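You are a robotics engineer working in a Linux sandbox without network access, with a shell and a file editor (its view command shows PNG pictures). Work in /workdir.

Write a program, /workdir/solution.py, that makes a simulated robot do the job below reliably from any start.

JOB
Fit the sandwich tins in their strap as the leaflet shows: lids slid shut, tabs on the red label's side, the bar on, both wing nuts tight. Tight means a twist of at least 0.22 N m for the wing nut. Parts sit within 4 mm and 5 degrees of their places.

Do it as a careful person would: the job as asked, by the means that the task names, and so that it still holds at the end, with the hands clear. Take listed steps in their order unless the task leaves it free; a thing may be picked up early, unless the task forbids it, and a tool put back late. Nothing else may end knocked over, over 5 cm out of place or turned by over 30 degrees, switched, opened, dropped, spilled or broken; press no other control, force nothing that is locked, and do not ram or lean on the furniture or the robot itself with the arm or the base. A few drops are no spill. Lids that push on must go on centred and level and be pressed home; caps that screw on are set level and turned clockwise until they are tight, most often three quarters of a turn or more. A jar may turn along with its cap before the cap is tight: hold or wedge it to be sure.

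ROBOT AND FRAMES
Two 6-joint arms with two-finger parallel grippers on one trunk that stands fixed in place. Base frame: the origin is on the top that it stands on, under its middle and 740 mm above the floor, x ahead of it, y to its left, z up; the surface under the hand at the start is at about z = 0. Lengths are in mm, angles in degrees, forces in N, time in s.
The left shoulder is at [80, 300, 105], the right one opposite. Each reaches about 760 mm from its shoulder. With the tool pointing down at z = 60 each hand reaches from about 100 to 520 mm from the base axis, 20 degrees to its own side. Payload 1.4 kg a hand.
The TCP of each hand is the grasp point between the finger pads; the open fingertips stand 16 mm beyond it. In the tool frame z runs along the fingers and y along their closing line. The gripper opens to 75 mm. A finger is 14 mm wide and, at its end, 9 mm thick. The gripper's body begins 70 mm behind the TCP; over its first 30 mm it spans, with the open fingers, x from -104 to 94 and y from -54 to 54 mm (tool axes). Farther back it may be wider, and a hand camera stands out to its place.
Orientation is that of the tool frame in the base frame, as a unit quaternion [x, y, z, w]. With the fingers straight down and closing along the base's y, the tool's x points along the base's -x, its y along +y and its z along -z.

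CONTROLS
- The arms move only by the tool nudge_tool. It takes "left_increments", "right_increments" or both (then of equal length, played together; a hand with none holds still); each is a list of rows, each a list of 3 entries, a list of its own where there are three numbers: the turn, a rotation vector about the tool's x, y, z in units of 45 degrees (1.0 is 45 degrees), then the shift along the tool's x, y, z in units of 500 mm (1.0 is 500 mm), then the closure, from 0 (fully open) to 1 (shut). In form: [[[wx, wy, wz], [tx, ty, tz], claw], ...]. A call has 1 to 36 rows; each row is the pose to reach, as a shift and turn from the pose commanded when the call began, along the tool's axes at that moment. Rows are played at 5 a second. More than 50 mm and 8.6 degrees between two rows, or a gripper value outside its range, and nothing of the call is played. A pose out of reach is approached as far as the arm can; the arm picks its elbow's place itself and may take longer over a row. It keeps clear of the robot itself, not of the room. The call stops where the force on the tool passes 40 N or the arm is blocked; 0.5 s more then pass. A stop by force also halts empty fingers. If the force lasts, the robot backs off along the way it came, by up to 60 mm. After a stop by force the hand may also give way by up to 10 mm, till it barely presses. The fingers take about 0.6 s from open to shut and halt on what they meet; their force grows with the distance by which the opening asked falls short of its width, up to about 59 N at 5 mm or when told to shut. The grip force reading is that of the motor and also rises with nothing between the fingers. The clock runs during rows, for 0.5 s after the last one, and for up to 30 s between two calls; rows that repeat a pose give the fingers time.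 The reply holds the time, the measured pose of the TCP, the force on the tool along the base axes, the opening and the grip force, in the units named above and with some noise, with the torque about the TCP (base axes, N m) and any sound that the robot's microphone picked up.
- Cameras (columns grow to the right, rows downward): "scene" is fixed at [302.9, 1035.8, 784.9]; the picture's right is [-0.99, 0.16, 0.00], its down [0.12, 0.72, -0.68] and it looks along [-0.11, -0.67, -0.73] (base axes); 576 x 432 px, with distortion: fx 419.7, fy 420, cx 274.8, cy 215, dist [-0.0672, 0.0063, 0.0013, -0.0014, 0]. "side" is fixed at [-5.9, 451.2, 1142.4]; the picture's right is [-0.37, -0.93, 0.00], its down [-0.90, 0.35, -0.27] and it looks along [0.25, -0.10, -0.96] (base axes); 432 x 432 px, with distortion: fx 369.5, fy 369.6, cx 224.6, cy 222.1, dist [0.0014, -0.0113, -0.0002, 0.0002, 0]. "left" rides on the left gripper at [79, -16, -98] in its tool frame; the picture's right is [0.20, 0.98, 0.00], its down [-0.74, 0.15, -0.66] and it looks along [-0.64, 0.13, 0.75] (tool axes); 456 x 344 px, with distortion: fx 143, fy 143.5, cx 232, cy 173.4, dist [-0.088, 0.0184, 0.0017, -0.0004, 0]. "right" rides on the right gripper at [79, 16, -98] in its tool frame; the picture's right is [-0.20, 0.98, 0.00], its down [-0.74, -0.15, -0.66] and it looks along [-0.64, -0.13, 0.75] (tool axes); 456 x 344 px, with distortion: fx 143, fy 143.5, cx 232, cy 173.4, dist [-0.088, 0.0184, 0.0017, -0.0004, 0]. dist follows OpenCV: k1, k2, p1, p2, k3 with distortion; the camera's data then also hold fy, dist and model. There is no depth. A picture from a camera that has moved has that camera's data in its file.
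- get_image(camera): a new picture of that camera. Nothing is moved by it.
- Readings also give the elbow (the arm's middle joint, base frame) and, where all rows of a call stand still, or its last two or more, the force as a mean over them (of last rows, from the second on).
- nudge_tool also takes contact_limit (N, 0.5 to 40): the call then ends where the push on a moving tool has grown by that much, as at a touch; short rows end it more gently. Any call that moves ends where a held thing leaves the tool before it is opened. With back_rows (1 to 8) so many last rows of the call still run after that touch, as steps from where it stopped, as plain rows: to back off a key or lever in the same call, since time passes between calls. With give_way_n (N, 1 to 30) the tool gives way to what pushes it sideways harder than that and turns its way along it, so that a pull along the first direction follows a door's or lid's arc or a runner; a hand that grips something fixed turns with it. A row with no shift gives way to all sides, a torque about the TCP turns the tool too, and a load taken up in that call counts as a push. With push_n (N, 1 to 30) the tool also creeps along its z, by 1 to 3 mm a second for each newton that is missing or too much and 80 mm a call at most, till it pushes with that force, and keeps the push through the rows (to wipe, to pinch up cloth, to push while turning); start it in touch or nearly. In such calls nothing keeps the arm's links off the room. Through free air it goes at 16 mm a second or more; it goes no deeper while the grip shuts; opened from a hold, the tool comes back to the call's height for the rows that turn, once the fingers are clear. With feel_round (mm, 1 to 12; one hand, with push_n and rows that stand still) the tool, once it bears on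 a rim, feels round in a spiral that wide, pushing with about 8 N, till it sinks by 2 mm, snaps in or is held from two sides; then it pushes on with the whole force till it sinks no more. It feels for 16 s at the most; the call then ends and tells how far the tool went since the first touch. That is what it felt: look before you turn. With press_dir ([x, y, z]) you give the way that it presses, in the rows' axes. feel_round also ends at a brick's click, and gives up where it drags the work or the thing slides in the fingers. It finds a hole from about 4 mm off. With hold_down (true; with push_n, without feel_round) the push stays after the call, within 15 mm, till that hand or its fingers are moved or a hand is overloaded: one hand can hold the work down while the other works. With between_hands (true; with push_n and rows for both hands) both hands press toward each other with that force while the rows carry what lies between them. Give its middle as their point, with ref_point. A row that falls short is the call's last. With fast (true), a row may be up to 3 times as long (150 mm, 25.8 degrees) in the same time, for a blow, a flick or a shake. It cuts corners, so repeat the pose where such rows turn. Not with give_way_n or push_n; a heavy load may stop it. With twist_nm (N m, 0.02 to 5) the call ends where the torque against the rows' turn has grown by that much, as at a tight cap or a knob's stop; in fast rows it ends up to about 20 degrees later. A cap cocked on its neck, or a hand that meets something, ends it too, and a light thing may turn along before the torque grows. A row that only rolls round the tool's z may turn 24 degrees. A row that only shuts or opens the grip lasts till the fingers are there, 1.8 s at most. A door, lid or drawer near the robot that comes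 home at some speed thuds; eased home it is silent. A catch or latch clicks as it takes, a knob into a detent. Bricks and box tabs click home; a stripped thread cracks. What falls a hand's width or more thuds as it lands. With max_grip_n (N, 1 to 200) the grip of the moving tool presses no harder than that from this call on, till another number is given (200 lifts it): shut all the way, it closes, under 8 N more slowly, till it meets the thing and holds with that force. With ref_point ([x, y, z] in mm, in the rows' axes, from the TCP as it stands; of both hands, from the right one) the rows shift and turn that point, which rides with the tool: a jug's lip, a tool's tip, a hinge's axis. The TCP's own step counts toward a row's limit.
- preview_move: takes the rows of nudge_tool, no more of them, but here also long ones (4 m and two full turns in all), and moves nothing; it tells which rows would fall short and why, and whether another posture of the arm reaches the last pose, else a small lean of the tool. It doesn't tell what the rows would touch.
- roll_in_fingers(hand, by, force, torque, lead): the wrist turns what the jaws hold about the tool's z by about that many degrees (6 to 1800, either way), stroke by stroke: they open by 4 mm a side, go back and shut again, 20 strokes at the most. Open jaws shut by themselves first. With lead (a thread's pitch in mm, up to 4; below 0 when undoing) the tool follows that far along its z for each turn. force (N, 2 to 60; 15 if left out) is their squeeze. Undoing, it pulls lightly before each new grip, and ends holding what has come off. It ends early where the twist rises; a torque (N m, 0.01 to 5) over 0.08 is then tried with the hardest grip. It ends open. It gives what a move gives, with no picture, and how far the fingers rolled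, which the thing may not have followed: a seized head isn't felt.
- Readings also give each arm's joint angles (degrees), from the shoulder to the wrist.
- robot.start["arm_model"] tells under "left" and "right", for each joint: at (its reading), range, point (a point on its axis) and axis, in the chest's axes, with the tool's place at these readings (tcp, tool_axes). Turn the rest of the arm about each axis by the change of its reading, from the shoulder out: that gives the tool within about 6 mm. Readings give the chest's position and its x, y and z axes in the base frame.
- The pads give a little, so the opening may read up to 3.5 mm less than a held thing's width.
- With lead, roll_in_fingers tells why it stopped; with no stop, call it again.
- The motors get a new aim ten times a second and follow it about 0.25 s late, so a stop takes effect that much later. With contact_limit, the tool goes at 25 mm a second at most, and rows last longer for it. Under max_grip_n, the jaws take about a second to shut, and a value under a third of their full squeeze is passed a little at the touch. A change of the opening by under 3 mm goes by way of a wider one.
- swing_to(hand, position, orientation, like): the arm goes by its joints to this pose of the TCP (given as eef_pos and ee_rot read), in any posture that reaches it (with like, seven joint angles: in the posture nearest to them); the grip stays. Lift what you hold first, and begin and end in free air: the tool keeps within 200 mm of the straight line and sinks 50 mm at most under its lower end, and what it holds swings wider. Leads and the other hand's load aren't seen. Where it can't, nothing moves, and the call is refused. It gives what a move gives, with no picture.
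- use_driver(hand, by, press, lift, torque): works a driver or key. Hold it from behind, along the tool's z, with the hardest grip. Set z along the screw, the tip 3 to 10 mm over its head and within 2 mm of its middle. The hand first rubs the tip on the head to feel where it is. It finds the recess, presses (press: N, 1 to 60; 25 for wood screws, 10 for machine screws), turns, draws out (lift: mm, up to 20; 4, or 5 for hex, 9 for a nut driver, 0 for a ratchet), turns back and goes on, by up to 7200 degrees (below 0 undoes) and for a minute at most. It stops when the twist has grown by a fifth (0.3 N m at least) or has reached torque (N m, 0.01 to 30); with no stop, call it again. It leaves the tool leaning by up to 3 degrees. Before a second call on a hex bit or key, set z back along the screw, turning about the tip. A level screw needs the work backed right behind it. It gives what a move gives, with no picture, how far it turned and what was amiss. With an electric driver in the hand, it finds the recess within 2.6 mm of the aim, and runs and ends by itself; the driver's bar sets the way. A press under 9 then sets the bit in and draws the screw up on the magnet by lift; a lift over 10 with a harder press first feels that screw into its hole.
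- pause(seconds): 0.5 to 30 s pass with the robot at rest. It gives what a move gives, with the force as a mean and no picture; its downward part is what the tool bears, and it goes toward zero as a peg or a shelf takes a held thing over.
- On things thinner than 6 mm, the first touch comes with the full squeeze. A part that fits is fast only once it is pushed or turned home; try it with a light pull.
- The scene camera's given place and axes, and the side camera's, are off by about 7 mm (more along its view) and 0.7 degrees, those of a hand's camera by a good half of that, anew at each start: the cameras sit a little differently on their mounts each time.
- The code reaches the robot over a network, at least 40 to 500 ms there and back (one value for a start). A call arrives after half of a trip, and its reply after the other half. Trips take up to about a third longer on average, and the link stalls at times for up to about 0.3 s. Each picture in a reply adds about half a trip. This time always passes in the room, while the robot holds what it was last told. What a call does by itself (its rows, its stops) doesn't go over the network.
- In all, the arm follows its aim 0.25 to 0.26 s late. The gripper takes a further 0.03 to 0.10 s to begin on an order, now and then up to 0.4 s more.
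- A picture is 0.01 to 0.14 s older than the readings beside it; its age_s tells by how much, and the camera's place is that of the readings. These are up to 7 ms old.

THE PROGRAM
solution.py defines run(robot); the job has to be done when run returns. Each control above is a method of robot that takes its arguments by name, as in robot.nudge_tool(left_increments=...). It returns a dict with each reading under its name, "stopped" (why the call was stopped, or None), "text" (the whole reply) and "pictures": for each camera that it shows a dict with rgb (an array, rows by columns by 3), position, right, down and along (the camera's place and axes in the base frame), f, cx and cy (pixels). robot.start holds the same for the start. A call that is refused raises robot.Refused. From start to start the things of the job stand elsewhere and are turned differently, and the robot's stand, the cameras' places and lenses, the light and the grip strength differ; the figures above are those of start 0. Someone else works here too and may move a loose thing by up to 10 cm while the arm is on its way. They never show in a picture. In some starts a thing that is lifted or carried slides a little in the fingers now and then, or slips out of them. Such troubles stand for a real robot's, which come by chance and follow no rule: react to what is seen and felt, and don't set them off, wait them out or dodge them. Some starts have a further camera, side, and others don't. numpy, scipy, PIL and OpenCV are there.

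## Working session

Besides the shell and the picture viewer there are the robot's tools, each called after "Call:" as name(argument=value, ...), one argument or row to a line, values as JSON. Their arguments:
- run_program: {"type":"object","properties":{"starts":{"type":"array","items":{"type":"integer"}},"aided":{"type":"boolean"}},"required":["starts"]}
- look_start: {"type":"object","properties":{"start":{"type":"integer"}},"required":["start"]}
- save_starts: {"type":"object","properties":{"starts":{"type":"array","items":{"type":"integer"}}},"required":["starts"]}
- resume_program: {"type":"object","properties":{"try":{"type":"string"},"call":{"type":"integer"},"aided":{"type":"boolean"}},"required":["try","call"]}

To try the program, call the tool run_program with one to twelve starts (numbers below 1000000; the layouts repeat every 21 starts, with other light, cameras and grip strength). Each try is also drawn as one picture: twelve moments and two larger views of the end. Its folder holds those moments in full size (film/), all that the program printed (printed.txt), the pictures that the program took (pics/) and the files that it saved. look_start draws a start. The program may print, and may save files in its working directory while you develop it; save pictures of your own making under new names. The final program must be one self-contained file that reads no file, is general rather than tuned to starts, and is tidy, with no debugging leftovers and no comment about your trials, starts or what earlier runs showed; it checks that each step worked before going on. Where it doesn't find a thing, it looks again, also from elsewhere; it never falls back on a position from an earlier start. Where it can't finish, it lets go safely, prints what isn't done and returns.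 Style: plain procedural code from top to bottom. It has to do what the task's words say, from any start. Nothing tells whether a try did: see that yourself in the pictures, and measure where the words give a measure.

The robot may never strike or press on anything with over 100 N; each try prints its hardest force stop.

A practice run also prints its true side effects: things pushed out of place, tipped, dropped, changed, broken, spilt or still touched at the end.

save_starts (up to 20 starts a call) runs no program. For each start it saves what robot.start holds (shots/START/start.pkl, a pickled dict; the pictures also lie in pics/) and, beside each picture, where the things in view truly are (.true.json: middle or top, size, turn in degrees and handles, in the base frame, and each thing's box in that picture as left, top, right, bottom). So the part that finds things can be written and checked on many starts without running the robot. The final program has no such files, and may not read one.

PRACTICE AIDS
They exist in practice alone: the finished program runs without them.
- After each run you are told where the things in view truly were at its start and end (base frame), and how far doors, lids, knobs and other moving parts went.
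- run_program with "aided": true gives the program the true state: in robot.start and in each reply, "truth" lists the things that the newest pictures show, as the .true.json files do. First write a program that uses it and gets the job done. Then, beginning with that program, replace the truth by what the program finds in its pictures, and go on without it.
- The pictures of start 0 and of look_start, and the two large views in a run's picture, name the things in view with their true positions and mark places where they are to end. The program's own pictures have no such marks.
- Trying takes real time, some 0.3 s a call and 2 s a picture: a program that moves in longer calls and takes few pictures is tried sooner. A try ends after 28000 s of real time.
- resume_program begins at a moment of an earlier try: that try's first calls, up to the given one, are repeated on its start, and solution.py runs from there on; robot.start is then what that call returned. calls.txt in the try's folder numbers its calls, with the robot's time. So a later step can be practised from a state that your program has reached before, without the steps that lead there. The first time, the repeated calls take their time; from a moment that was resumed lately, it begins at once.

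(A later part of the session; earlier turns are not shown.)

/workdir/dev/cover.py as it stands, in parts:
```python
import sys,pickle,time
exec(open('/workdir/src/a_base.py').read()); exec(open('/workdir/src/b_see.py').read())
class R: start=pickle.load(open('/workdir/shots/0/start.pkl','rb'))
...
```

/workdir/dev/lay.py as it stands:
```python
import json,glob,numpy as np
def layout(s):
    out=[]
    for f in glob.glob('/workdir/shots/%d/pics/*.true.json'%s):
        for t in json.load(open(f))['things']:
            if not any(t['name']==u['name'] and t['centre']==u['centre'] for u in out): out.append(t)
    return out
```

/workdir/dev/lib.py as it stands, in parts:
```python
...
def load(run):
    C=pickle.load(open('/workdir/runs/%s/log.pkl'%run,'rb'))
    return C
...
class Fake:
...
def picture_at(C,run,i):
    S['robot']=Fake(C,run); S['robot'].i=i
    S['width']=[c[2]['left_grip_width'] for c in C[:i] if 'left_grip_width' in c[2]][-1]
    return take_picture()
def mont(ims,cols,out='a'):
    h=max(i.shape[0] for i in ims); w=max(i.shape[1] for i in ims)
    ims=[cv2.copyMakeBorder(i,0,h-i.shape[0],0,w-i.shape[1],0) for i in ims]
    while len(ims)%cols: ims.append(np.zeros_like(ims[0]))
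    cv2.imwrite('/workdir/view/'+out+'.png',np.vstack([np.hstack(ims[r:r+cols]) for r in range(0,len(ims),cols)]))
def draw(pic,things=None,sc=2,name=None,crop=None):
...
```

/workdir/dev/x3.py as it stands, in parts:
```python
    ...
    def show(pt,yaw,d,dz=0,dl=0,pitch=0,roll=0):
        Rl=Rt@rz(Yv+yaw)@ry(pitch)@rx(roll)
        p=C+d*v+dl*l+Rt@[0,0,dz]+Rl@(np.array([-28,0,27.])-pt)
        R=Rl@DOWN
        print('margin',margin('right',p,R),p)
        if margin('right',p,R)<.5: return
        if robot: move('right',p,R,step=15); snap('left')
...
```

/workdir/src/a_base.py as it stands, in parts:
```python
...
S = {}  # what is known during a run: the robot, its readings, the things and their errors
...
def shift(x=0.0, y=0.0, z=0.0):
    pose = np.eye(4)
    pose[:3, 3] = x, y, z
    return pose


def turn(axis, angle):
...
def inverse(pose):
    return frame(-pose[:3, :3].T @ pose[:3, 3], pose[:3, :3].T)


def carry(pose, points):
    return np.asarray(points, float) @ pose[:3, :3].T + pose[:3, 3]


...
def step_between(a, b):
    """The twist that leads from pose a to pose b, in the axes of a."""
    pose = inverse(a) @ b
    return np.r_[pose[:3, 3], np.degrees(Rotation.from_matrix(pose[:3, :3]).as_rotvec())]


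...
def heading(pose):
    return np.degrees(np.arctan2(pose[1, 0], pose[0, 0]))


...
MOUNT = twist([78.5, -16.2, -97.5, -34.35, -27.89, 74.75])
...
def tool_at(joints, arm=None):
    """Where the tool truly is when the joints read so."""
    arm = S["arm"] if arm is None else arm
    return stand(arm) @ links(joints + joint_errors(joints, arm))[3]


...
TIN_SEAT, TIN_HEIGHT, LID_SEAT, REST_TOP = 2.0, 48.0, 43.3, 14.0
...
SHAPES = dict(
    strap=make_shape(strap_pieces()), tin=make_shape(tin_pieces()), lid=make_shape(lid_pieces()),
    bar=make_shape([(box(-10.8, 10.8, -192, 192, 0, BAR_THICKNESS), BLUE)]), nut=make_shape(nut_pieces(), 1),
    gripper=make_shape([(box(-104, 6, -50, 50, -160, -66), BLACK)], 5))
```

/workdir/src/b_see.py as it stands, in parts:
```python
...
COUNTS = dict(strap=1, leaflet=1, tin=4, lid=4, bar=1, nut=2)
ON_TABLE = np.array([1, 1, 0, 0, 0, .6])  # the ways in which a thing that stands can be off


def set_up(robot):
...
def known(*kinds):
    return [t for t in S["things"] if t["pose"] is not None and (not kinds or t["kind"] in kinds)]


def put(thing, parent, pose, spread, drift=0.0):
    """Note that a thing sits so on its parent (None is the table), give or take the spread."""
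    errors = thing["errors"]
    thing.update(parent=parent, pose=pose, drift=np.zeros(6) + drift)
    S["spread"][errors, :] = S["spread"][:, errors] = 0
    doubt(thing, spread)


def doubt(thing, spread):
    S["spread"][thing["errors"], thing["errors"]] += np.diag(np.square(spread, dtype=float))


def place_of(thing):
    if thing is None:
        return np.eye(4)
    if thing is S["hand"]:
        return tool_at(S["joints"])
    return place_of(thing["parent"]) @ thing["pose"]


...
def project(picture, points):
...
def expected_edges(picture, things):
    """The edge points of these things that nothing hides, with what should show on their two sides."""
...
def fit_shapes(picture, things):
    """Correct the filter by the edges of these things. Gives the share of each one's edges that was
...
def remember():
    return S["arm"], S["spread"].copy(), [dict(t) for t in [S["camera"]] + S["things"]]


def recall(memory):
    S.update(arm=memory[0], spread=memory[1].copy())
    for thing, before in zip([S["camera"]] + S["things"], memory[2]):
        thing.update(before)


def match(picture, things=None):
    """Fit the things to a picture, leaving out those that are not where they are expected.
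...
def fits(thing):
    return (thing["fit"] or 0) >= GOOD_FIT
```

View /workdir/view/a.png

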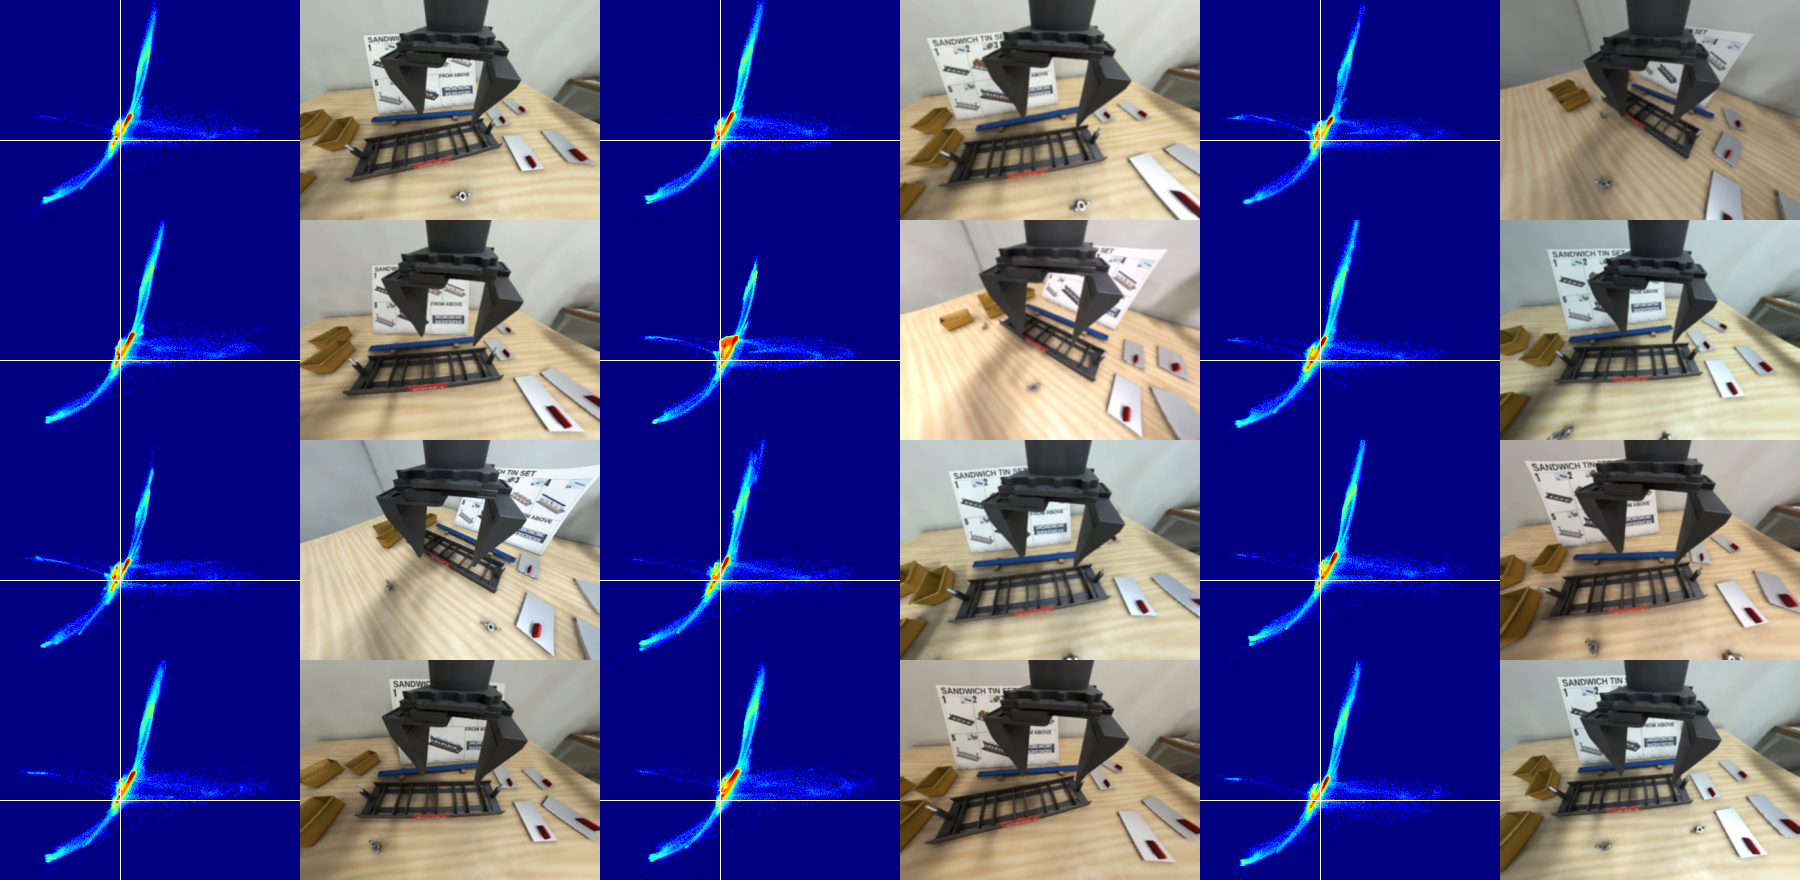

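```bash
cd /workdir/src; cat > c_find.py <<'E'


# ---------------------------------------------------------------- finding things by their colours

CELL = 3.0
WORK_AREA = (-120, 900, -350, 950)


def patch(colour, heights, area, hole=(0, 0, 0, 0)):
    """A rectangle (x0, x1, y0, y1) of a thing, less a hole, that shows a colour at all of these heights."""
    return colour, heights, area, hole


# For each kind: the headings to try, and its patches. A minus before a colour means anything else.
PATTERNS = dict(
    strap=(range(0, 360, 4), [patch("plain", (14,), (-53, 53, -192, 192)), patch("red", (13,), (-58, -48, -45, 45)),
                              patch("wood", (10,), (-75, 75, -215, 215), (-58, 58, -197, 197))]),
    leaflet=(range(0, 360, 4), [patch("light", (0,), (4, 60, -200, 200)),
                                patch("wood", (0,), (-20, 25, -240, 240), (-3, 26, -215, 215))]),
    tin=(range(0, 180, 6), [patch("brass", (4, 24, 46), (-49, 49, -24, 24)),
                            patch("-brass", (4, 24, 46), (-62, 62, -38, 38), (-53, 53, -29, 29))]),
    lid=(range(0, 360, 8), [patch("-wood", (7,), (-50, 50, -30, 30)), patch("red", (16,), (-47, -20, -4, 4)),
                            patch("wood", (5,), (-63, 63, -43, 43), (-54, 54, -34, 34))]),
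    bar=(range(0, 180, 2), [patch("blue", (20,), (-10, 10, -192, 192)),
                            patch("-blue", (20,), (-25, 25, -210, 210), (-14, 14, -195, 195))]),
    nut=(range(0, 180, 15), [patch("plain", (7,), (-5, 5, -11, 11)),
                             patch("wood", (7,), (-30, 30, -33, 33), (-19, 19, -23, 23))]))
LEAST_SCORE = .2


def ramp(values, low, high):
    return np.clip((values - low) / (high - low), 0, 1)


def colour_maps(picture):
    """How much each pixel looks like each colour. The gripper serves as the neutral grey."""
    if "maps" not in picture:
        hand = np.zeros(picture["rgb"].shape[:2], np.uint8)
        for shape in (picture["fingers"], SHAPES["gripper"]):
            points = carry(inverse(S["camera"]["pose"]), shape["points"])
            for solid in shape["solids"]:
                own = (shape["points"] @ solid["planes"][:, :3].T + solid["planes"][:, 3]).max(1) < .01
                pixels = np.clip(project(picture, points[own & (points[:, 2] > 10)]), -999, 999)
                cv2.fillConvexPoly(hand, cv2.convexHull(np.int32(pixels)), 1)
        red, green, blue = cv2.split(np.log(cv2.GaussianBlur(np.float32(picture["rgb"]), (0, 0), .6) + 8))
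        u, v, bright = (channel - np.median(channel[hand > 0]) for channel in (red - green, blue - green, green))
        maps = dict(brass=ramp(-v, .4, .6) * ramp(-v - u, 0, .2), red=ramp(u, .3, .55) * ramp(u + v, 0, .2),
                    blue=ramp(v - u, .3, .6), free=np.float32(cv2.dilate(hand, np.ones((9, 9))) == 0))
        warm, coloured = ramp(u - v, .11, .2), np.minimum(maps["brass"] + maps["red"] + maps["blue"], 1)
        maps.update(wood=warm * (1 - coloured), plain=(1 - warm) * (1 - coloured))
        picture["maps"] = dict(maps, light=maps["plain"] * ramp(bright, .5, .8))
    return picture["maps"]


def cells(area):
    """The x and y of each cell of a rectangle."""
    return np.meshgrid(np.arange(area[0], area[1], CELL), np.arange(area[2], area[3], CELL), indexing="ij")


def colour_layer(pictures, colour, height, area):
    """A colour as seen from above at one height, mostly from the nearest and steepest pictures."""
    x, y = cells(area)
    total, weight = np.full(x.shape, .3e-6), np.full(x.shape, 1e-6)
    for picture in pictures:
        camera = tool_at(picture["joints"]) @ S["camera"]["pose"]
        points = carry(inverse(camera), np.dstack([x, y, np.full(x.shape, height)]))
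        pixels, maps = np.float32(project(picture, points)), colour_maps(picture)
        free, shown = (cv2.remap(np.float32(maps[name]), pixels, None, cv2.INTER_LINEAR) for name in ("free", colour))
        share = free * (points[..., 2] > 10) * (camera[2, 3] / np.linalg.norm(points, axis=2)) ** 5
        total, weight = total + share * shown, weight + share
    return np.float32(total / weight)


def within(x, y, area, margin=0.0):
    return (x > area[0] - margin) & (x < area[1] + margin) & (y > area[2] - margin) & (y < area[3] + margin)


def footprint(thing, x, y, margin):
    """Which cells lie within the margin of the area that a thing covers."""
    local = carry(inverse(place_of(thing)), np.dstack([x, y, np.zeros(x.shape)]))
    return within(local[..., 0], local[..., 1], PATTERNS[thing["kind"]][1][0][2], margin)


def score_places(kind, pictures, area):
    """For each cell of the area: how well a thing of this kind fits there, and at which heading."""
    headings, patches = PATTERNS[kind]
    layers = []
    for colour, heights, _, _ in patches:
        layer = np.min([colour_layer(pictures, colour.lstrip("-"), z, area) for z in heights], axis=0)
        layers.append(1 - layer if colour.startswith("-") else layer)
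    size = CELL * np.ceil(max(np.hypot(np.abs(p[2][:2]).max(), p[2][3]) for p in patches) / CELL)
    x, y = cells((-size, size + 1, -size, size + 1))
    best, best_heading = np.zeros(layers[0].shape), np.zeros(layers[0].shape)
    for angle in headings:
        local = np.tensordot(turn(Z, -angle)[:2, :2], [x, y], 1)
        score = 1
        for layer, (_, _, outer, hole) in zip(layers, patches):
            mask = np.float32(within(*local, outer) & ~within(*local, hole))
            score = score * cv2.filter2D(layer, -1, mask / mask.sum(), borderType=cv2.BORDER_REPLICATE)
        best_heading[score > best] = angle
        best = np.maximum(best, score)
    return best, best_heading


def find(things, pictures, area=WORK_AREA):
    """Put things of one kind at the places that look most like them, away from all known things."""
    kind = things[0]["kind"]
    score, angle = score_places(kind, pictures, area)
    x, y = cells(area)
    for thing in things:
        thing["pose"] = None
    for thing in things:
        for other in known():
            if other["parent"] is not S["hand"]:
                score[footprint(other, x, y, 20 if other["kind"] == kind else 8)] = 0
        cell = np.unravel_index(score.argmax(), score.shape)
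        if score[cell] > LEAST_SCORE:
            pose = shift(x[cell], y[cell], REST_TOP * (kind == "bar")) @ turn(Z, angle[cell])
            put(thing, None, pose, ON_TABLE * (6, 6, 0, 0, 0, 50 if kind == "nut" else 8), .15 * ON_TABLE)
            thing["score"] = score[cell]


def around(thing, distance):
    x, y = place_of(thing)[:2, 3]
    return x - distance, x + distance, y - distance, y + distance


def clearness(picture, thing):
    S["joints"] = picture["joints"]
    return expected_edges(picture, [thing])["weight"].sum()


def find_strap(pictures):
    """Find the strap. Fitting it in many pictures also teaches the errors of the arm."""
    strap = S["strap"]
    find([strap], pictures)
    if strap["pose"] is None:
        return
    area, memory = around(strap, 280), remember()
    for first in sorted(pictures, key=lambda picture: -clearness(picture, strap))[:4]:
        find([strap], [first], area)
        if strap["pose"] is not None:
            doubt(strap, 30 * ON_TABLE)
            match(first, [strap])
            if (strap["fit"] or 0) > .68:
                for picture in sorted(pictures, key=lambda p: np.linalg.norm(p["joints"] - first["joints"])):
                    match(picture, [strap])
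                return
        recall(memory)
    strap["pose"] = None
E
cat > ../dev/t6.py <<'E'
from lib import *
from lay import layout
NAMES={'tin strap':'strap','sandwich tin':'tin','sliding lid':'lid','locking bar':'bar','wing nut':'nut','tin strap leaflet':'leaflet'}
def truths(s):
    return [(NAMES[t['name']],shift(*t['centre'][:2])@turn(Z,t['yaw']+90)@shift(-96*(t['name']=='tin strap leaflet'))) for t in layout(s%21) if t['name'] in NAMES]
if __name__=='__main__':
  for run in sys.argv[1:]:
    t0=time.time(); C=load(run); set_up(Fake(C,run)); P=[picture_at(C,run,i) for i,c in enumerate(C) if c[0]=='get_image']
    for p in P[:3]: fit_shapes(p,[S['hand']])
    P=P[3:13]; find_strap(P)
    if S['strap']['pose'] is None: print(run,'no strap'); continue
    t1=time.time()
    for kind in list(COUNTS)[1:]: find([t for t in S['things'] if t['kind']==kind],P)
    t2=time.time(); F={id(t):[] for t in S['things']}
    for p in P:
        match(p)
        for t in known():
            if t['fit'] is not None: F[id(t)].append(round(t['fit']*100))
    print(run,S['arm'],np.sqrt(np.diag(S['spread']))[:17],np.array([t1-t0,t2-t1,time.time()-t2]))
    T=truths(int(run.split('start')[1])); G=[p for k,p in T if k=='strap'][0]@inverse(S['strap']['pose'])
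    for t in S['things']:
        if t['pose'] is None: print('  ',t['kind'],'MISSING'); continue
        e=min((step_between(p,G@t['pose']) for k,p in T if k==t['kind']),key=lambda e:np.hypot(*e[:2]))
        print('  %-7s score %.2f err %5.1f %5.1f %6.1f'%(t['kind'],t['score'],e[0],e[1],(e[5]+90)%180-90 if t['kind'] in('tin','bar','nut') else e[5]),F[id(t)])
    mont([draw(p,None,1) for p in P[:9]],3)
    L=[colour_layer(P,c,z,WORK_AREA)[::-1,::-1] for c,z in(('wood',5),('plain',7),('light',0),('red',14),('brass',24),('blue',20))]
    mont([np.uint8(np.dstack([l]*3)*255) for l in L],3,'b')
E
cd ../dev; OMP_NUM_THREADS=1 python3 t6.py 010_start0 010_start13
```

```text
010_start0 [-0.    0.27 -0.71 -2.7   1.32  0.75 -0.   -0.01  0.04  0.01 -0.    0.02 -1.7   0.14 -0.82  0.   -0.01] [ nan 0.23 1.18 1.   0.12 0.22 0.13 0.15 0.15 0.14 0.14 0.14 4.36 0.1  0.12 0.6  0.6 ] [10.16 14.18  3.58]
  strap   score 0.38 err   0.0   0.0   -0.0 [84, 81, 81, 81, 84, 76, 71, 67, 77]
  leaflet score 0.86 err 217.4 -631.7   -3.7 []
  tin     score 0.91 err   2.5   1.0    0.3 [86, 85, 86, 79]
  tin     score 0.88 err   1.9  -0.3   -0.5 [84, 77, 84, 84, 82, 84]
  tin     score 0.87 err   4.7  -0.4    0.4 [85, 86, 85, 84, 84, 80]
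  tin     score 0.87 err   1.4   0.2    0.1 [86, 80, 83, 82, 83, 82]
  lid     score 0.83 err  -2.8   0.1   -0.4 [83, 85, 75, 83, 85, 85, 84]
  lid     score 0.81 err  -4.3   0.6   -0.4 [84, 85, 84, 85, 83, 85]
  lid     score 0.80 err  -3.3   1.8   -0.7 [84, 82, 83, 84, 86, 84, 86]
  lid     score 0.65 err  -2.1   0.7   -0.8 [85, 83, 83, 85, 79, 86, 83]
  bar     score 0.96 err  -0.7  -1.4   -0.5 [84, 80, 76, 86, 82, 82, 83, 72]
  nut     score 0.83 err  -0.5   0.6   -1.2 [80, 82, 78, 85, 78, 78, 71]
  nut     score 0.82 err   3.4   2.5   -7.8 [80, 78, 71, 75, 73]
010_start13 [-0.    0.37  0.08  0.8  -1.72 -1.52  0.06 -0.04  0.05 -0.03  0.02 -0.13  0.42  0.1  -0.83  0.02  0.  ] [ nan 0.24 1.17 1.   0.12 0.23 0.14 0.15 0.15 0.14 0.13 0.16 4.38 0.11 0.12 0.6  0.6 ] [10.31 13.44  4.08]
  strap   score 0.30 err  -0.0   0.0   -0.0 [79, 80, 75, 80, 79, 79, 79, 72, 57]
  leaflet score 0.94 err   1.4   5.6   -0.1 []
  tin     score 0.87 err  -2.0   0.6   -0.3 [83, 84, 85, 82, 83, 84]
  tin     score 0.86 err  -1.2   0.9    0.3 [86, 78, 81, 81, 82, 83, 84]
  tin     score 0.86 err  -0.7   0.9    1.6 [84, 83, 81, 85, 84]
  tin     score 0.76 err  -1.6   1.6   -0.2 [80, 83, 83, 79, 84, 87]
  lid     score 0.72 err   0.7   0.1   -0.3 [81, 84, 80, 80, 82, 82]
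  lid     score 0.69 err  -0.3   0.6    0.6 [82, 84, 79, 86, 80, 82]
  lid     score 0.64 err  -0.0   0.3    0.2 [80, 80, 78, 80, 82, 80]
  lid     score 0.54 err   0.1  -0.6   -0.5 [83, 79, 81, 77, 76, 83, 80]
  bar     score 0.92 err   0.0   0.5   -0.3 [77, 78, 79, 74, 80, 80, 77, 76, 81]
  nut     score 0.66 err -279.0 -299.6   66.9 [22, 28]
  nut     score 0.66 err  -0.8   0.3   -0.6 [74, 75, 74, 71, 73, 59]/workdir/dev/t6.py:19: RuntimeWarning: invalid value encountered in sqrt
  print(run,S['arm'],np.sqrt(np.diag(S['spread']))[:17],np.array([t1-t0,t2-t1,time.time()-t2]))
```

View /workdir/view/b.png

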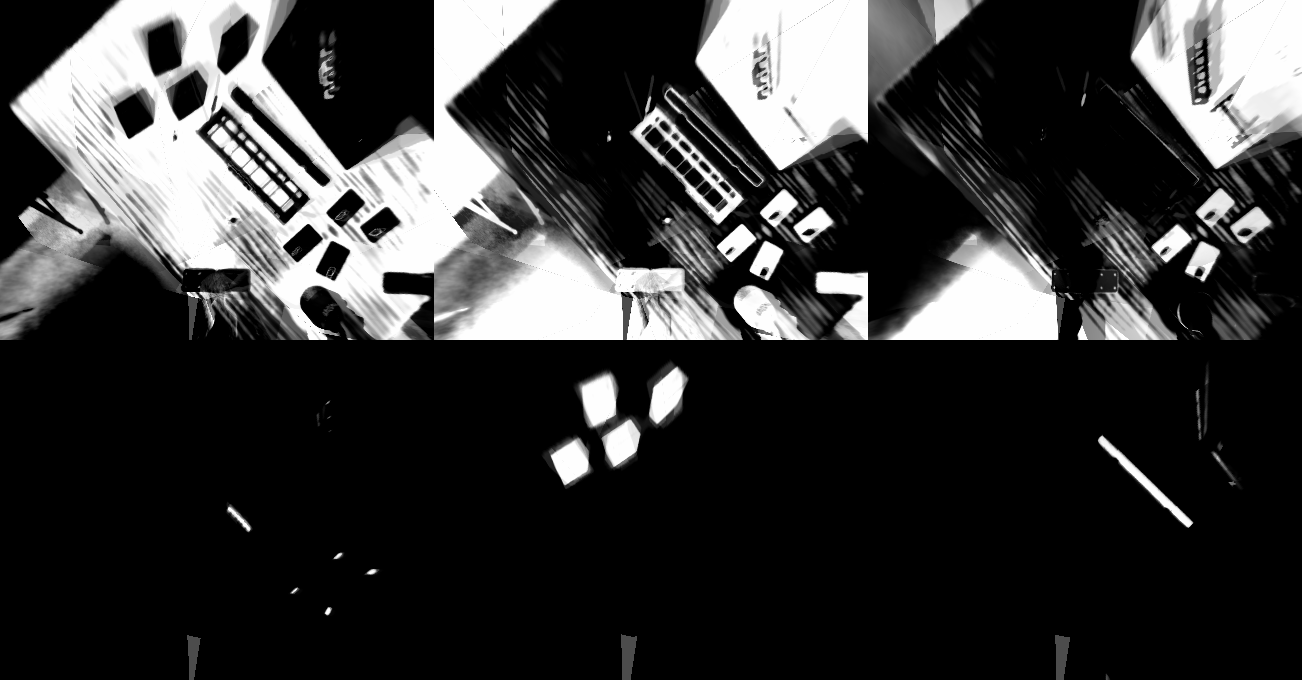

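```bash
cd /workdir/src; python3 - <<'E'
s=open('c_find.py').read()
s=s.replace("""                                patch("wood", (0,), (-20, 25, -240, 240), (-3, 26, -215, 215))]),""",
"""                                patch("wood", (0,), (-16, -3, -210, 210)),
                                patch("wood", (0,), (4, 25, -275, 275), (0, 30, -240, 240))]),""")
s=s.replace("""        warm, coloured = ramp(u - v, .11, .2), np.minimum(maps["brass"] + maps["red"] + maps["blue"], 1)
""","""        glare = ramp(np.float32(picture["rgb"][..., 0]), 240, 252)
        warm = ramp(u - v + .06 * glare, .11, .2)
        coloured = np.minimum(maps["brass"] + maps["red"] + maps["blue"], 1)
""")
a=s.index('def find(things'); b=s.index('def around(')
s=s[:a]+'''def clearest(pictures, thing):
    """The pictures in the order of how much they show of a thing."""
    def shown(picture):
        S["joints"] = picture["joints"]
        return expected_edges(picture, [thing])["weight"].sum()
    return sorted(pictures, key=shown, reverse=True)


def best_fit(thing, picture, parent, guesses, spread, drift):
    """Fit a thing to a picture from each of these poses and keep the best. Tells whether it fits."""
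    before, results = remember(), []
    for pose in guesses:
        recall(before)
        put(thing, parent, pose, spread, drift)
        match(picture, [thing])
        results.append((thing["fit"] or 0, remember()))
    recall(max(results, key=lambda result: result[0])[1])
    return fits(thing)


def find(things, pictures, area=WORK_AREA, confirm=True):
    """Put things of one kind at the places that look most like them and where their edges show."""
    kind = things[0]["kind"]
    score, angle = score_places(kind, pictures, area)
    x, y = cells(area)
    for thing in things:
        thing["pose"] = None
    for other in known():
        if other["parent"] is not S["hand"]:
            score[footprint(other, x, y, 8)] = 0
    for _ in range(len(things) + 5):
        missing = [thing for thing in things if thing["pose"] is None]
        cell = np.unravel_index(score.argmax(), score.shape)
        if not missing or score[cell] < LEAST_SCORE:
            return
        thing, spread = missing[0], 7 * ON_TABLE
        pose = shift(x[cell], y[cell], REST_TOP * (kind == "bar")) @ turn(Z, angle[cell])
        put(thing, None, pose, spread, CREEP)
        thing["score"] = score[cell]
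        score[footprint(thing, x, y, 20)] = 0
        if confirm and kind in SHAPES:
            guesses = [pose @ turn(Z, extra) for extra in (range(0, 180, 30) if kind == "nut" else [0])]
            spread[5] = 15 if kind == "nut" else 5
            if not any(best_fit(thing, p, None, guesses, spread, CREEP) for p in clearest(pictures, thing)[:2]):
                thing["pose"] = None


'''+s[b:]
a=s.index('def clearness('); b=s.index('def find_strap(')
s=s[:a]+s[b:]
s=s.replace('find([strap], pictures)','find([strap], pictures, confirm=False)').replace('sorted(pictures, key=lambda picture: -clearness(picture, strap))[:4]','clearest(pictures, strap)[:4]').replace('find([strap], [first], area)','find([strap], [first], area, confirm=False)')
s=s.replace("LEAST_SCORE = .2","LEAST_SCORE = .12")
open('c_find.py','w').write(s)
s=open('b_see.py').read()
s=s.replace("""ON_TABLE = np.array([1, 1, 0, 0, 0, .6])  # the ways in which a thing that stands can be off
""","""ON_TABLE = np.array([1, 1, 0, 0, 0, .6])  # the ways in which a thing that stands can be off
CREEP = .15 * ON_TABLE  # how far it may have gone from one picture to the next
""")
open('b_see.py','w').write(s)
s=open('../dev/t6.py').read()
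s=s.replace("""    print(run,S['arm'],np.sqrt(np.diag(S['spread']))[:17],np.array([t1-t0,t2-t1,time.time()-t2]))""","""    print(run,S['arm'][[1,2,3,4,5,12,13,14]],np.array([t1-t0,t2-t1,time.time()-t2]).round(),end=' ')""")
s=s.replace("""        print('  %-7s score %.2f err %5.1f %5.1f %6.1f'%(t['kind'],t['score'],e[0],e[1],(e[5]+90)%180-90 if t['kind'] in('tin','bar','nut') else e[5]),F[id(t)])
""","""        print('%s %d/%d/%d/%d'%(t['kind'][:2],t['score']*100,np.hypot(*e[:2]),(e[5]+90)%180-90 if t['kind'] in('tin','bar','nut') else e[5],min(F[id(t)] or [0])),end=' ')
    print()
""")
open('../dev/t6.py','w').write(s)
E
cd ../dev; export OMP_NUM_THREADS=1; (python3 t6.py 010_start{0,3,6,9,10,11} > o1.txt 2>&1 &  python3 t6.py 010_start{12,14,15,19,20,13} > o2.txt 2>&1; wait); cat o1.txt o2.txt
```

```text
010_start0 [ 0.24 -0.7  -2.69  1.28  0.7  -1.78  0.16 -0.85] [10. 20.  4.] st 37/0/0/67 le 81/22/0/0 ti 91/2/0/79 ti 87/2/0/76 ti 87/5/0/79 ti 86/1/0/79 li 81/4/0/83 li 79/2/0/76 li 77/3/0/82 li 67/2/0/79 ba 96/1/0/73 nu 84/4/-7/71 nu 83/0/0/70 
010_start3 [ 0.18  0.3   1.66 -1.28  0.32  0.23  0.16 -0.68] [10. 21.  4.] st 32/0/0/63 le 84/20/1/0 ti 93/4/0/82 ti 92/2/0/83 ti 87/1/0/82 ti 86/1/0/69 li 82/2/0/83 li 82/1/0/77 li 76/3/0/82 li 59/1/0/76 ba 95/0/0/79 nu 87/4/-19/6 nu 77/0/0/71 
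010_start6 [ 0.86 -0.19 -0.86 -2.14 -2.28 -0.86  0.17 -1.47] [11. 21.  4.] st 35/0/0/61 le 67/19/-1/0 ti 89/1/0/80 ti 88/1/0/66 ti 87/0/0/77 ti 86/1/0/81 li 82/1/0/78 li 81/0/0/83 li 77/2/0/82 li 42/1/0/79 ba 94/0/0/76 nu 75/0/0/31 nu 70/0/0/70 
010_start9 [ 0.85  1.19  4.13 -1.32  0.29  0.26  0.29 -1.44] [11. 20.  4.] st 34/0/0/64 le 64/21/0/0 ti 92/3/0/77 ti 90/1/0/79 ti 87/2/0/82 ti 86/5/0/81 li 77/3/0/82 li 70/3/0/83 li 70/2/0/80 li 55/1/0/79 ba 94/1/0/71 nu 88/0/-8/61 nu 84/0/0/62 
010_start10 [ 0.63 -0.42 -0.39  2.87 -1.3  -0.13  0.11 -1.  ] [10. 19.  4.] st 33/0/0/59 le 80/14/0/0 ti 91/3/1/78 ti 90/2/0/77 ti 86/1/0/73 ti 86/1/0/68 li 71/3/0/80 li 68/1/0/78 li 57/4/0/79 li 33/3/0/80 ba 96/0/0/73 nu 91/1/1/57 nu 86/1/-5/53 
010_start11 [ 0.67 -0.    1.01 -3.03  1.84  0.07  0.19 -1.15] [10. 19.  4.] st 29/0/0/59 le 59/21/-1/0 ti 86/0/0/69 ti 82/1/0/82 ti 74/2/0/75 ti 69/3/0/83 li 75/2/-1/79 li 75/2/-1/44 li 68/1/0/72 li 64/1/1/64 ba 93/1/0/77 nu 86/1/0/67 nu 76/0/0/70 
010_start12 no strap
010_start14 [ 0.66 -0.54 -0.09 -1.37 -0.74 -0.32  0.37 -1.15] [11. 19.  5.] st 34/0/0/54 le 57/20/0/0 ti 89/1/1/71 ti 89/2/0/81 ti 88/2/0/74 ti 86/3/0/81 li 72/3/0/82 li 69/3/0/82 li 69/2/0/80 li 45/1/0/80 ba 93/0/0/75 nu 84/2/28/44 nu 80/1/1/63 
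010_start15 [ 0.86  0.1  -0.18  0.11 -1.69 -0.72 -0.06 -1.53] [11. 21.  3.] st 27/0/0/72 le 94/12/0/0 ti 88/1/1/85 ti 83/0/1/86 ti 80/1/0/84 ti 78/0/0/83 li 83/0/0/61 li 79/0/0/82 li 77/0/0/78 li 75/0/0/83 ba 91/0/0/80 nu 80/0/0/79 nu 75/1/0/82 
010_start19 [ 1.03 -0.    0.55  0.42 -1.19 -0.37  0.32 -1.61] [12. 21.  3.] st 35/0/0/63 le 79/12/2/0 ti 90/1/0/81 ti 87/1/0/77 ti 87/0/0/68 ti 85/2/0/81 li 76/1/0/75 li 75/1/0/80 li 70/2/0/81 li 53/0/0/81 ba 94/0/0/77 nu 85/2/5/67 nu 84/1/0/64 
010_start20 [ 0.07  0.69  2.24  0.17 -0.19 -0.67  0.07 -0.92] [12. 19.  4.] st 33/0/0/63 le 80/1/-1/0 ti 92/2/0/82 ti 91/1/0/76 ti 87/1/0/76 ti 85/3/0/80 li 77/3/0/82 li 76/3/0/80 li 64/1/0/75 li 48/2/0/82 ba 96/0/0/77 nu 85/0/-2/63 nu 78/0/-2/65 
010_start13 [ 0.38  0.1   0.77 -1.72 -1.51  0.41  0.13 -0.89] [10. 21.  3.] st 31/0/0/56 le 95/9/0/0 ti 86/2/0/80 ti 86/1/0/79 ti 85/1/1/80 ti 76/2/0/80 li 71/1/0/77 li 70/1/0/80 li 67/0/0/78 li 57/0/0/76 ba 90/0/0/76 nu 74/0/-1/60 nu 62/487/-24/75 
```

```bash
cd /workdir/dev; cat > t7.py <<'E'
from t6 import *
run='010_start12'; C=load(run); set_up(Fake(C,run)); P=[picture_at(C,run,i) for i,c in enumerate(C) if c[0]=='get_image']
for p in P[:3]: print(fit_shapes(p,[S['hand']]),step_between(MOUNT,S['camera']['pose']))
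P=P[3:13]; strap=S['strap']; find([strap],P,confirm=False); print(strap['score'],strap['pose'][:2,3],heading(strap['pose']))
area,memory=around(strap,280),remember(); ims=[]
for first in clearest(P,strap)[:3]:
    find([strap],[first],area,confirm=False); print(strap['score'],strap['pose'][:2,3],heading(strap['pose'])); ims.append(draw(first,None,1))
    doubt(strap,30*ON_TABLE); S['joints']=first['joints']; print(fit_shapes(first,[strap]),S['arm']); ims.append(draw(first,None,1)); recall(memory)
run='010_start13'; C=load(run); set_up(Fake(C,run)); P=[picture_at(C,run,i) for i,c in enumerate(C) if c[0]=='get_image']
for p in P[:3]: fit_shapes(p,[S['hand']])
P=P[3:13]; find_strap(P); N=S['things'][-2:]; find(N,P); print([n['pose'][:2,3] for n in N])
ims+=[draw(p,N,1) for p in clearest(P,N[1])[:2]]
mont(ims,4)
E
OMP_NUM_THREADS=1 python3 t7.py
```

```text
[np.float64(0.7557557801393342)] [ 0.75  0.28 -0.59  0.07 -0.11 -0.15]
[np.float64(0.764699465468168)] [ 0.68  0.28 -0.54  0.09 -0.1  -0.16]
[np.float64(0.7675919392451809)] [ 0.75  0.27 -0.64  0.1  -0.13 -0.16]
0.2547968029975891 [ 207. -350.] 0.0Traceback (most recent call last):
  File "/workdir/dev/t7.py", line 7, in <module>
    find([strap],[first],area,confirm=False); print(strap['score'],strap['pose'][:2,3],heading(strap['pose'])); ims.append(draw(first,None,1))
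                                                                   ~~~~~~~~~~~~~^^^^^^
TypeError: 'NoneType' object is not subscriptable
```

View /workdir/view/a.png

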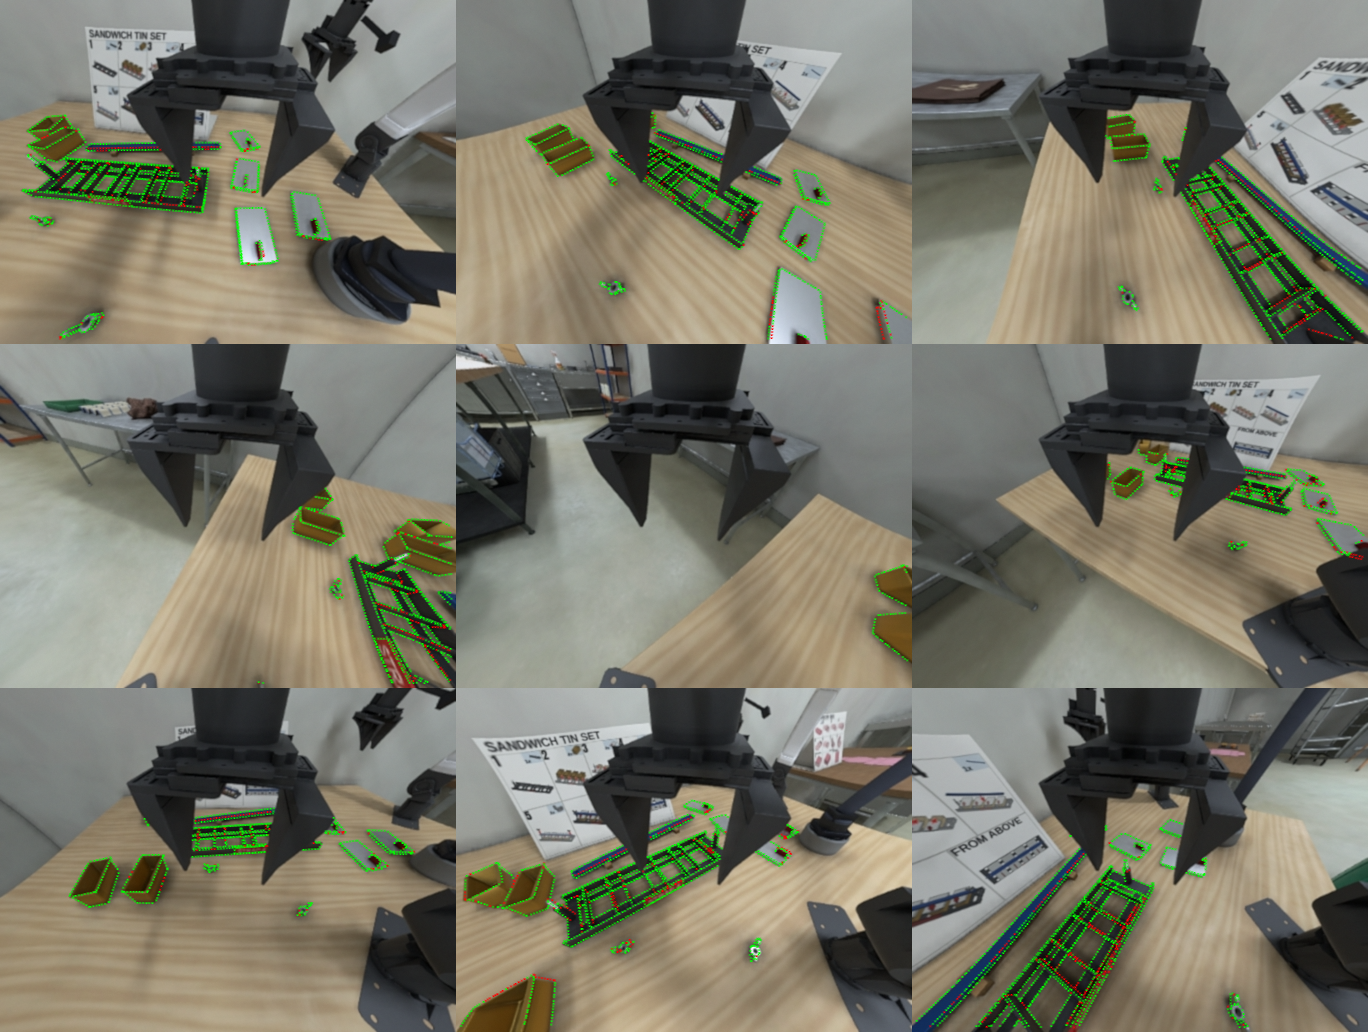

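```bash
cd /workdir/src; python3 - <<'E'
s=open('c_find.py').read()
s=s.replace("cv2.BORDER_REPLICATE","cv2.BORDER_CONSTANT")
a=s.index('def footprint('); 
s=s[:a]+'''def covered(kind, pose, x, y, margin):
    """Which cells lie within the margin of the area that a thing of this kind covers at this pose."""
    local = carry(inverse(pose), np.dstack([x, y, np.zeros(x.shape)]))
    area = (0, 900, -230, 230) if kind == "leaflet" else PATTERNS[kind][1][0][2]
    return within(local[..., 0], local[..., 1], area, margin)


def likely_places(kind, pictures, area):
    """The poses at which the colours look like a thing of this kind, away from known things, best first."""
    headings, patches = PATTERNS[kind]
    layers = []
    for colour, heights, _, _ in patches:
        layer = np.min([colour_layer(pictures, colour.lstrip("-"), z, area) for z in heights], axis=0)
        layers.append(1 - layer if colour.startswith("-") else layer)
    size = CELL * np.ceil(max(np.hypot(np.abs(p[2][:2]).max(), p[2][3]) for p in patches) / CELL)
    square = cells((-size, size + 1, -size, size + 1))
    x, y = cells(area)
    best, best_heading = np.zeros(x.shape), np.zeros(x.shape)
    for angle in headings:
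        local = np.tensordot(turn(Z, -angle)[:2, :2], square, 1)
        score = 1
        for layer, (_, _, outer, hole) in zip(layers, patches):
            mask = np.float32(within(*local, outer) & ~within(*local, hole))
            score = score * cv2.filter2D(layer, -1, mask / mask.sum(), borderType=cv2.BORDER_CONSTANT)
        best_heading[score > best] = angle
        best = np.maximum(best, score)
    for other in known():
        if other["parent"] is not S["hand"]:
            best[covered(other["kind"], place_of(other), x, y, 8)] = 0
    for robot_part in ROBOT_FEET:
        best[within(x, y, robot_part)] = 0
    poses = []
    while best.max() > LEAST_SCORE and len(poses) < 8:
        cell = np.unravel_index(best.argmax(), best.shape)
        poses.append(shift(x[cell], y[cell], REST_TOP * (kind == "bar")) @ turn(Z, best_heading[cell]))
        best[covered(kind, poses[-1], x, y, 20)] = 0
    return poses


def clearest(pictures, thing):
    """The pictures in the order of how much they show of a thing."""
    def shown(picture):
        S["joints"] = picture["joints"]
        return expected_edges(picture, [thing])["weight"].sum()
    return sorted(pictures, key=shown, reverse=True)


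def best_fit(thing, picture, parent, guesses, spread, drift):
    """Fit a thing to a picture from each of these poses and keep the best. Tells whether it fits."""
    before, results = remember(), []
    for pose in guesses:
        recall(before)
        put(thing, parent, pose, spread, drift)
        match(picture, [thing])
        results.append((thing["fit"] or 0, remember()))
    recall(max(results, key=lambda result: result[0])[1])
    return fits(thing)


def fit_on_table(thing, picture, pose):
    if thing["kind"] == "nut":
        guesses = [pose @ turn(Z, angle) for angle in range(0, 180, 20)]
        return best_fit(thing, picture, None, guesses, (5, 5, 0, 0, 0, 12), CREEP)
    return best_fit(thing, picture, None, [pose], 7 * ON_TABLE, CREEP)


def find(things, pictures, area=WORK_AREA):
    """Put things of one kind at the places that look most like them and where their edges show."""
    kind, missing = things[0]["kind"], list(things)
    for thing in things:
        thing["pose"] = None
    for pose in likely_places(kind, pictures, area):
        thing = missing[0]
        put(thing, None, pose, 7 * ON_TABLE)
        if kind in SHAPES and not any(fit_on_table(thing, p, pose) for p in clearest(pictures, thing)[:2]):
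            thing["pose"] = None
        elif len(missing) == 1:
            return
        else:
            missing.remove(thing)


def around(pose, distance):
    x, y = pose[:2, 3]
    return x - distance, x + distance, y - distance, y + distance


def find_strap(pictures):
    """Find the strap. Fitting it in many pictures also teaches the errors of the arm."""
    strap = S["strap"]
    strap["pose"] = None
    memory = remember()
    for rough in likely_places("strap", pictures, WORK_AREA)[:3]:
        put(strap, None, rough, ON_TABLE)
        for first in clearest(pictures, strap)[:3]:
            recall(memory)
            poses = likely_places("strap", [first], around(rough, 300))[:1]
            if poses and best_fit(strap, first, None, poses, 30 * ON_TABLE, CREEP) and strap["fit"] > .68:
                for picture in sorted(pictures, key=lambda p: np.linalg.norm(p["joints"] - first["joints"])):
                    match(picture, [strap])
                return
    recall(memory)
'''
s=s.replace("WORK_AREA = (-120, 900, -350, 950)\n","WORK_AREA = (-120, 930, -380, 950)\nROBOT_FEET = ((10, 110, 190, 410), (0, 120, -430, -170), (-60, 60, -60, 60))\n")
s=s.replace("missing.remove(thing)","missing = missing[1:]")
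open('c_find.py','w').write(s)
s=open('../dev/t6.py').read()
s=s.replace("'%s %d/%d/%d/%d'%(t['kind'][:2],t['score']*100,","'%s %d/%d/%d'%(t['kind'][:2],")
open('../dev/t6.py','w').write(s)
E
cd ../dev; export OMP_NUM_THREADS=1; (python3 t6.py 010_start12 > o1.txt 2>&1 &  python3 t6.py 010_start13 > o2.txt 2>&1; wait); cat o1.txt o2.txt
```

```text
010_start12 no strap
010_start13 [ 0.42  0.11  0.72 -1.73 -1.54  0.74  0.13 -0.87] [11. 25.  3.] st 0/0/57 le 9/0/0 ti 2/0/81 ti 1/0/79 ti 1/1/80 ti 2/0/80 li 1/0/81 li 1/0/76 li 0/0/79 li 0/0/75 ba 0/0/76 nu 0/-3/60 nu 1/0/75 
```

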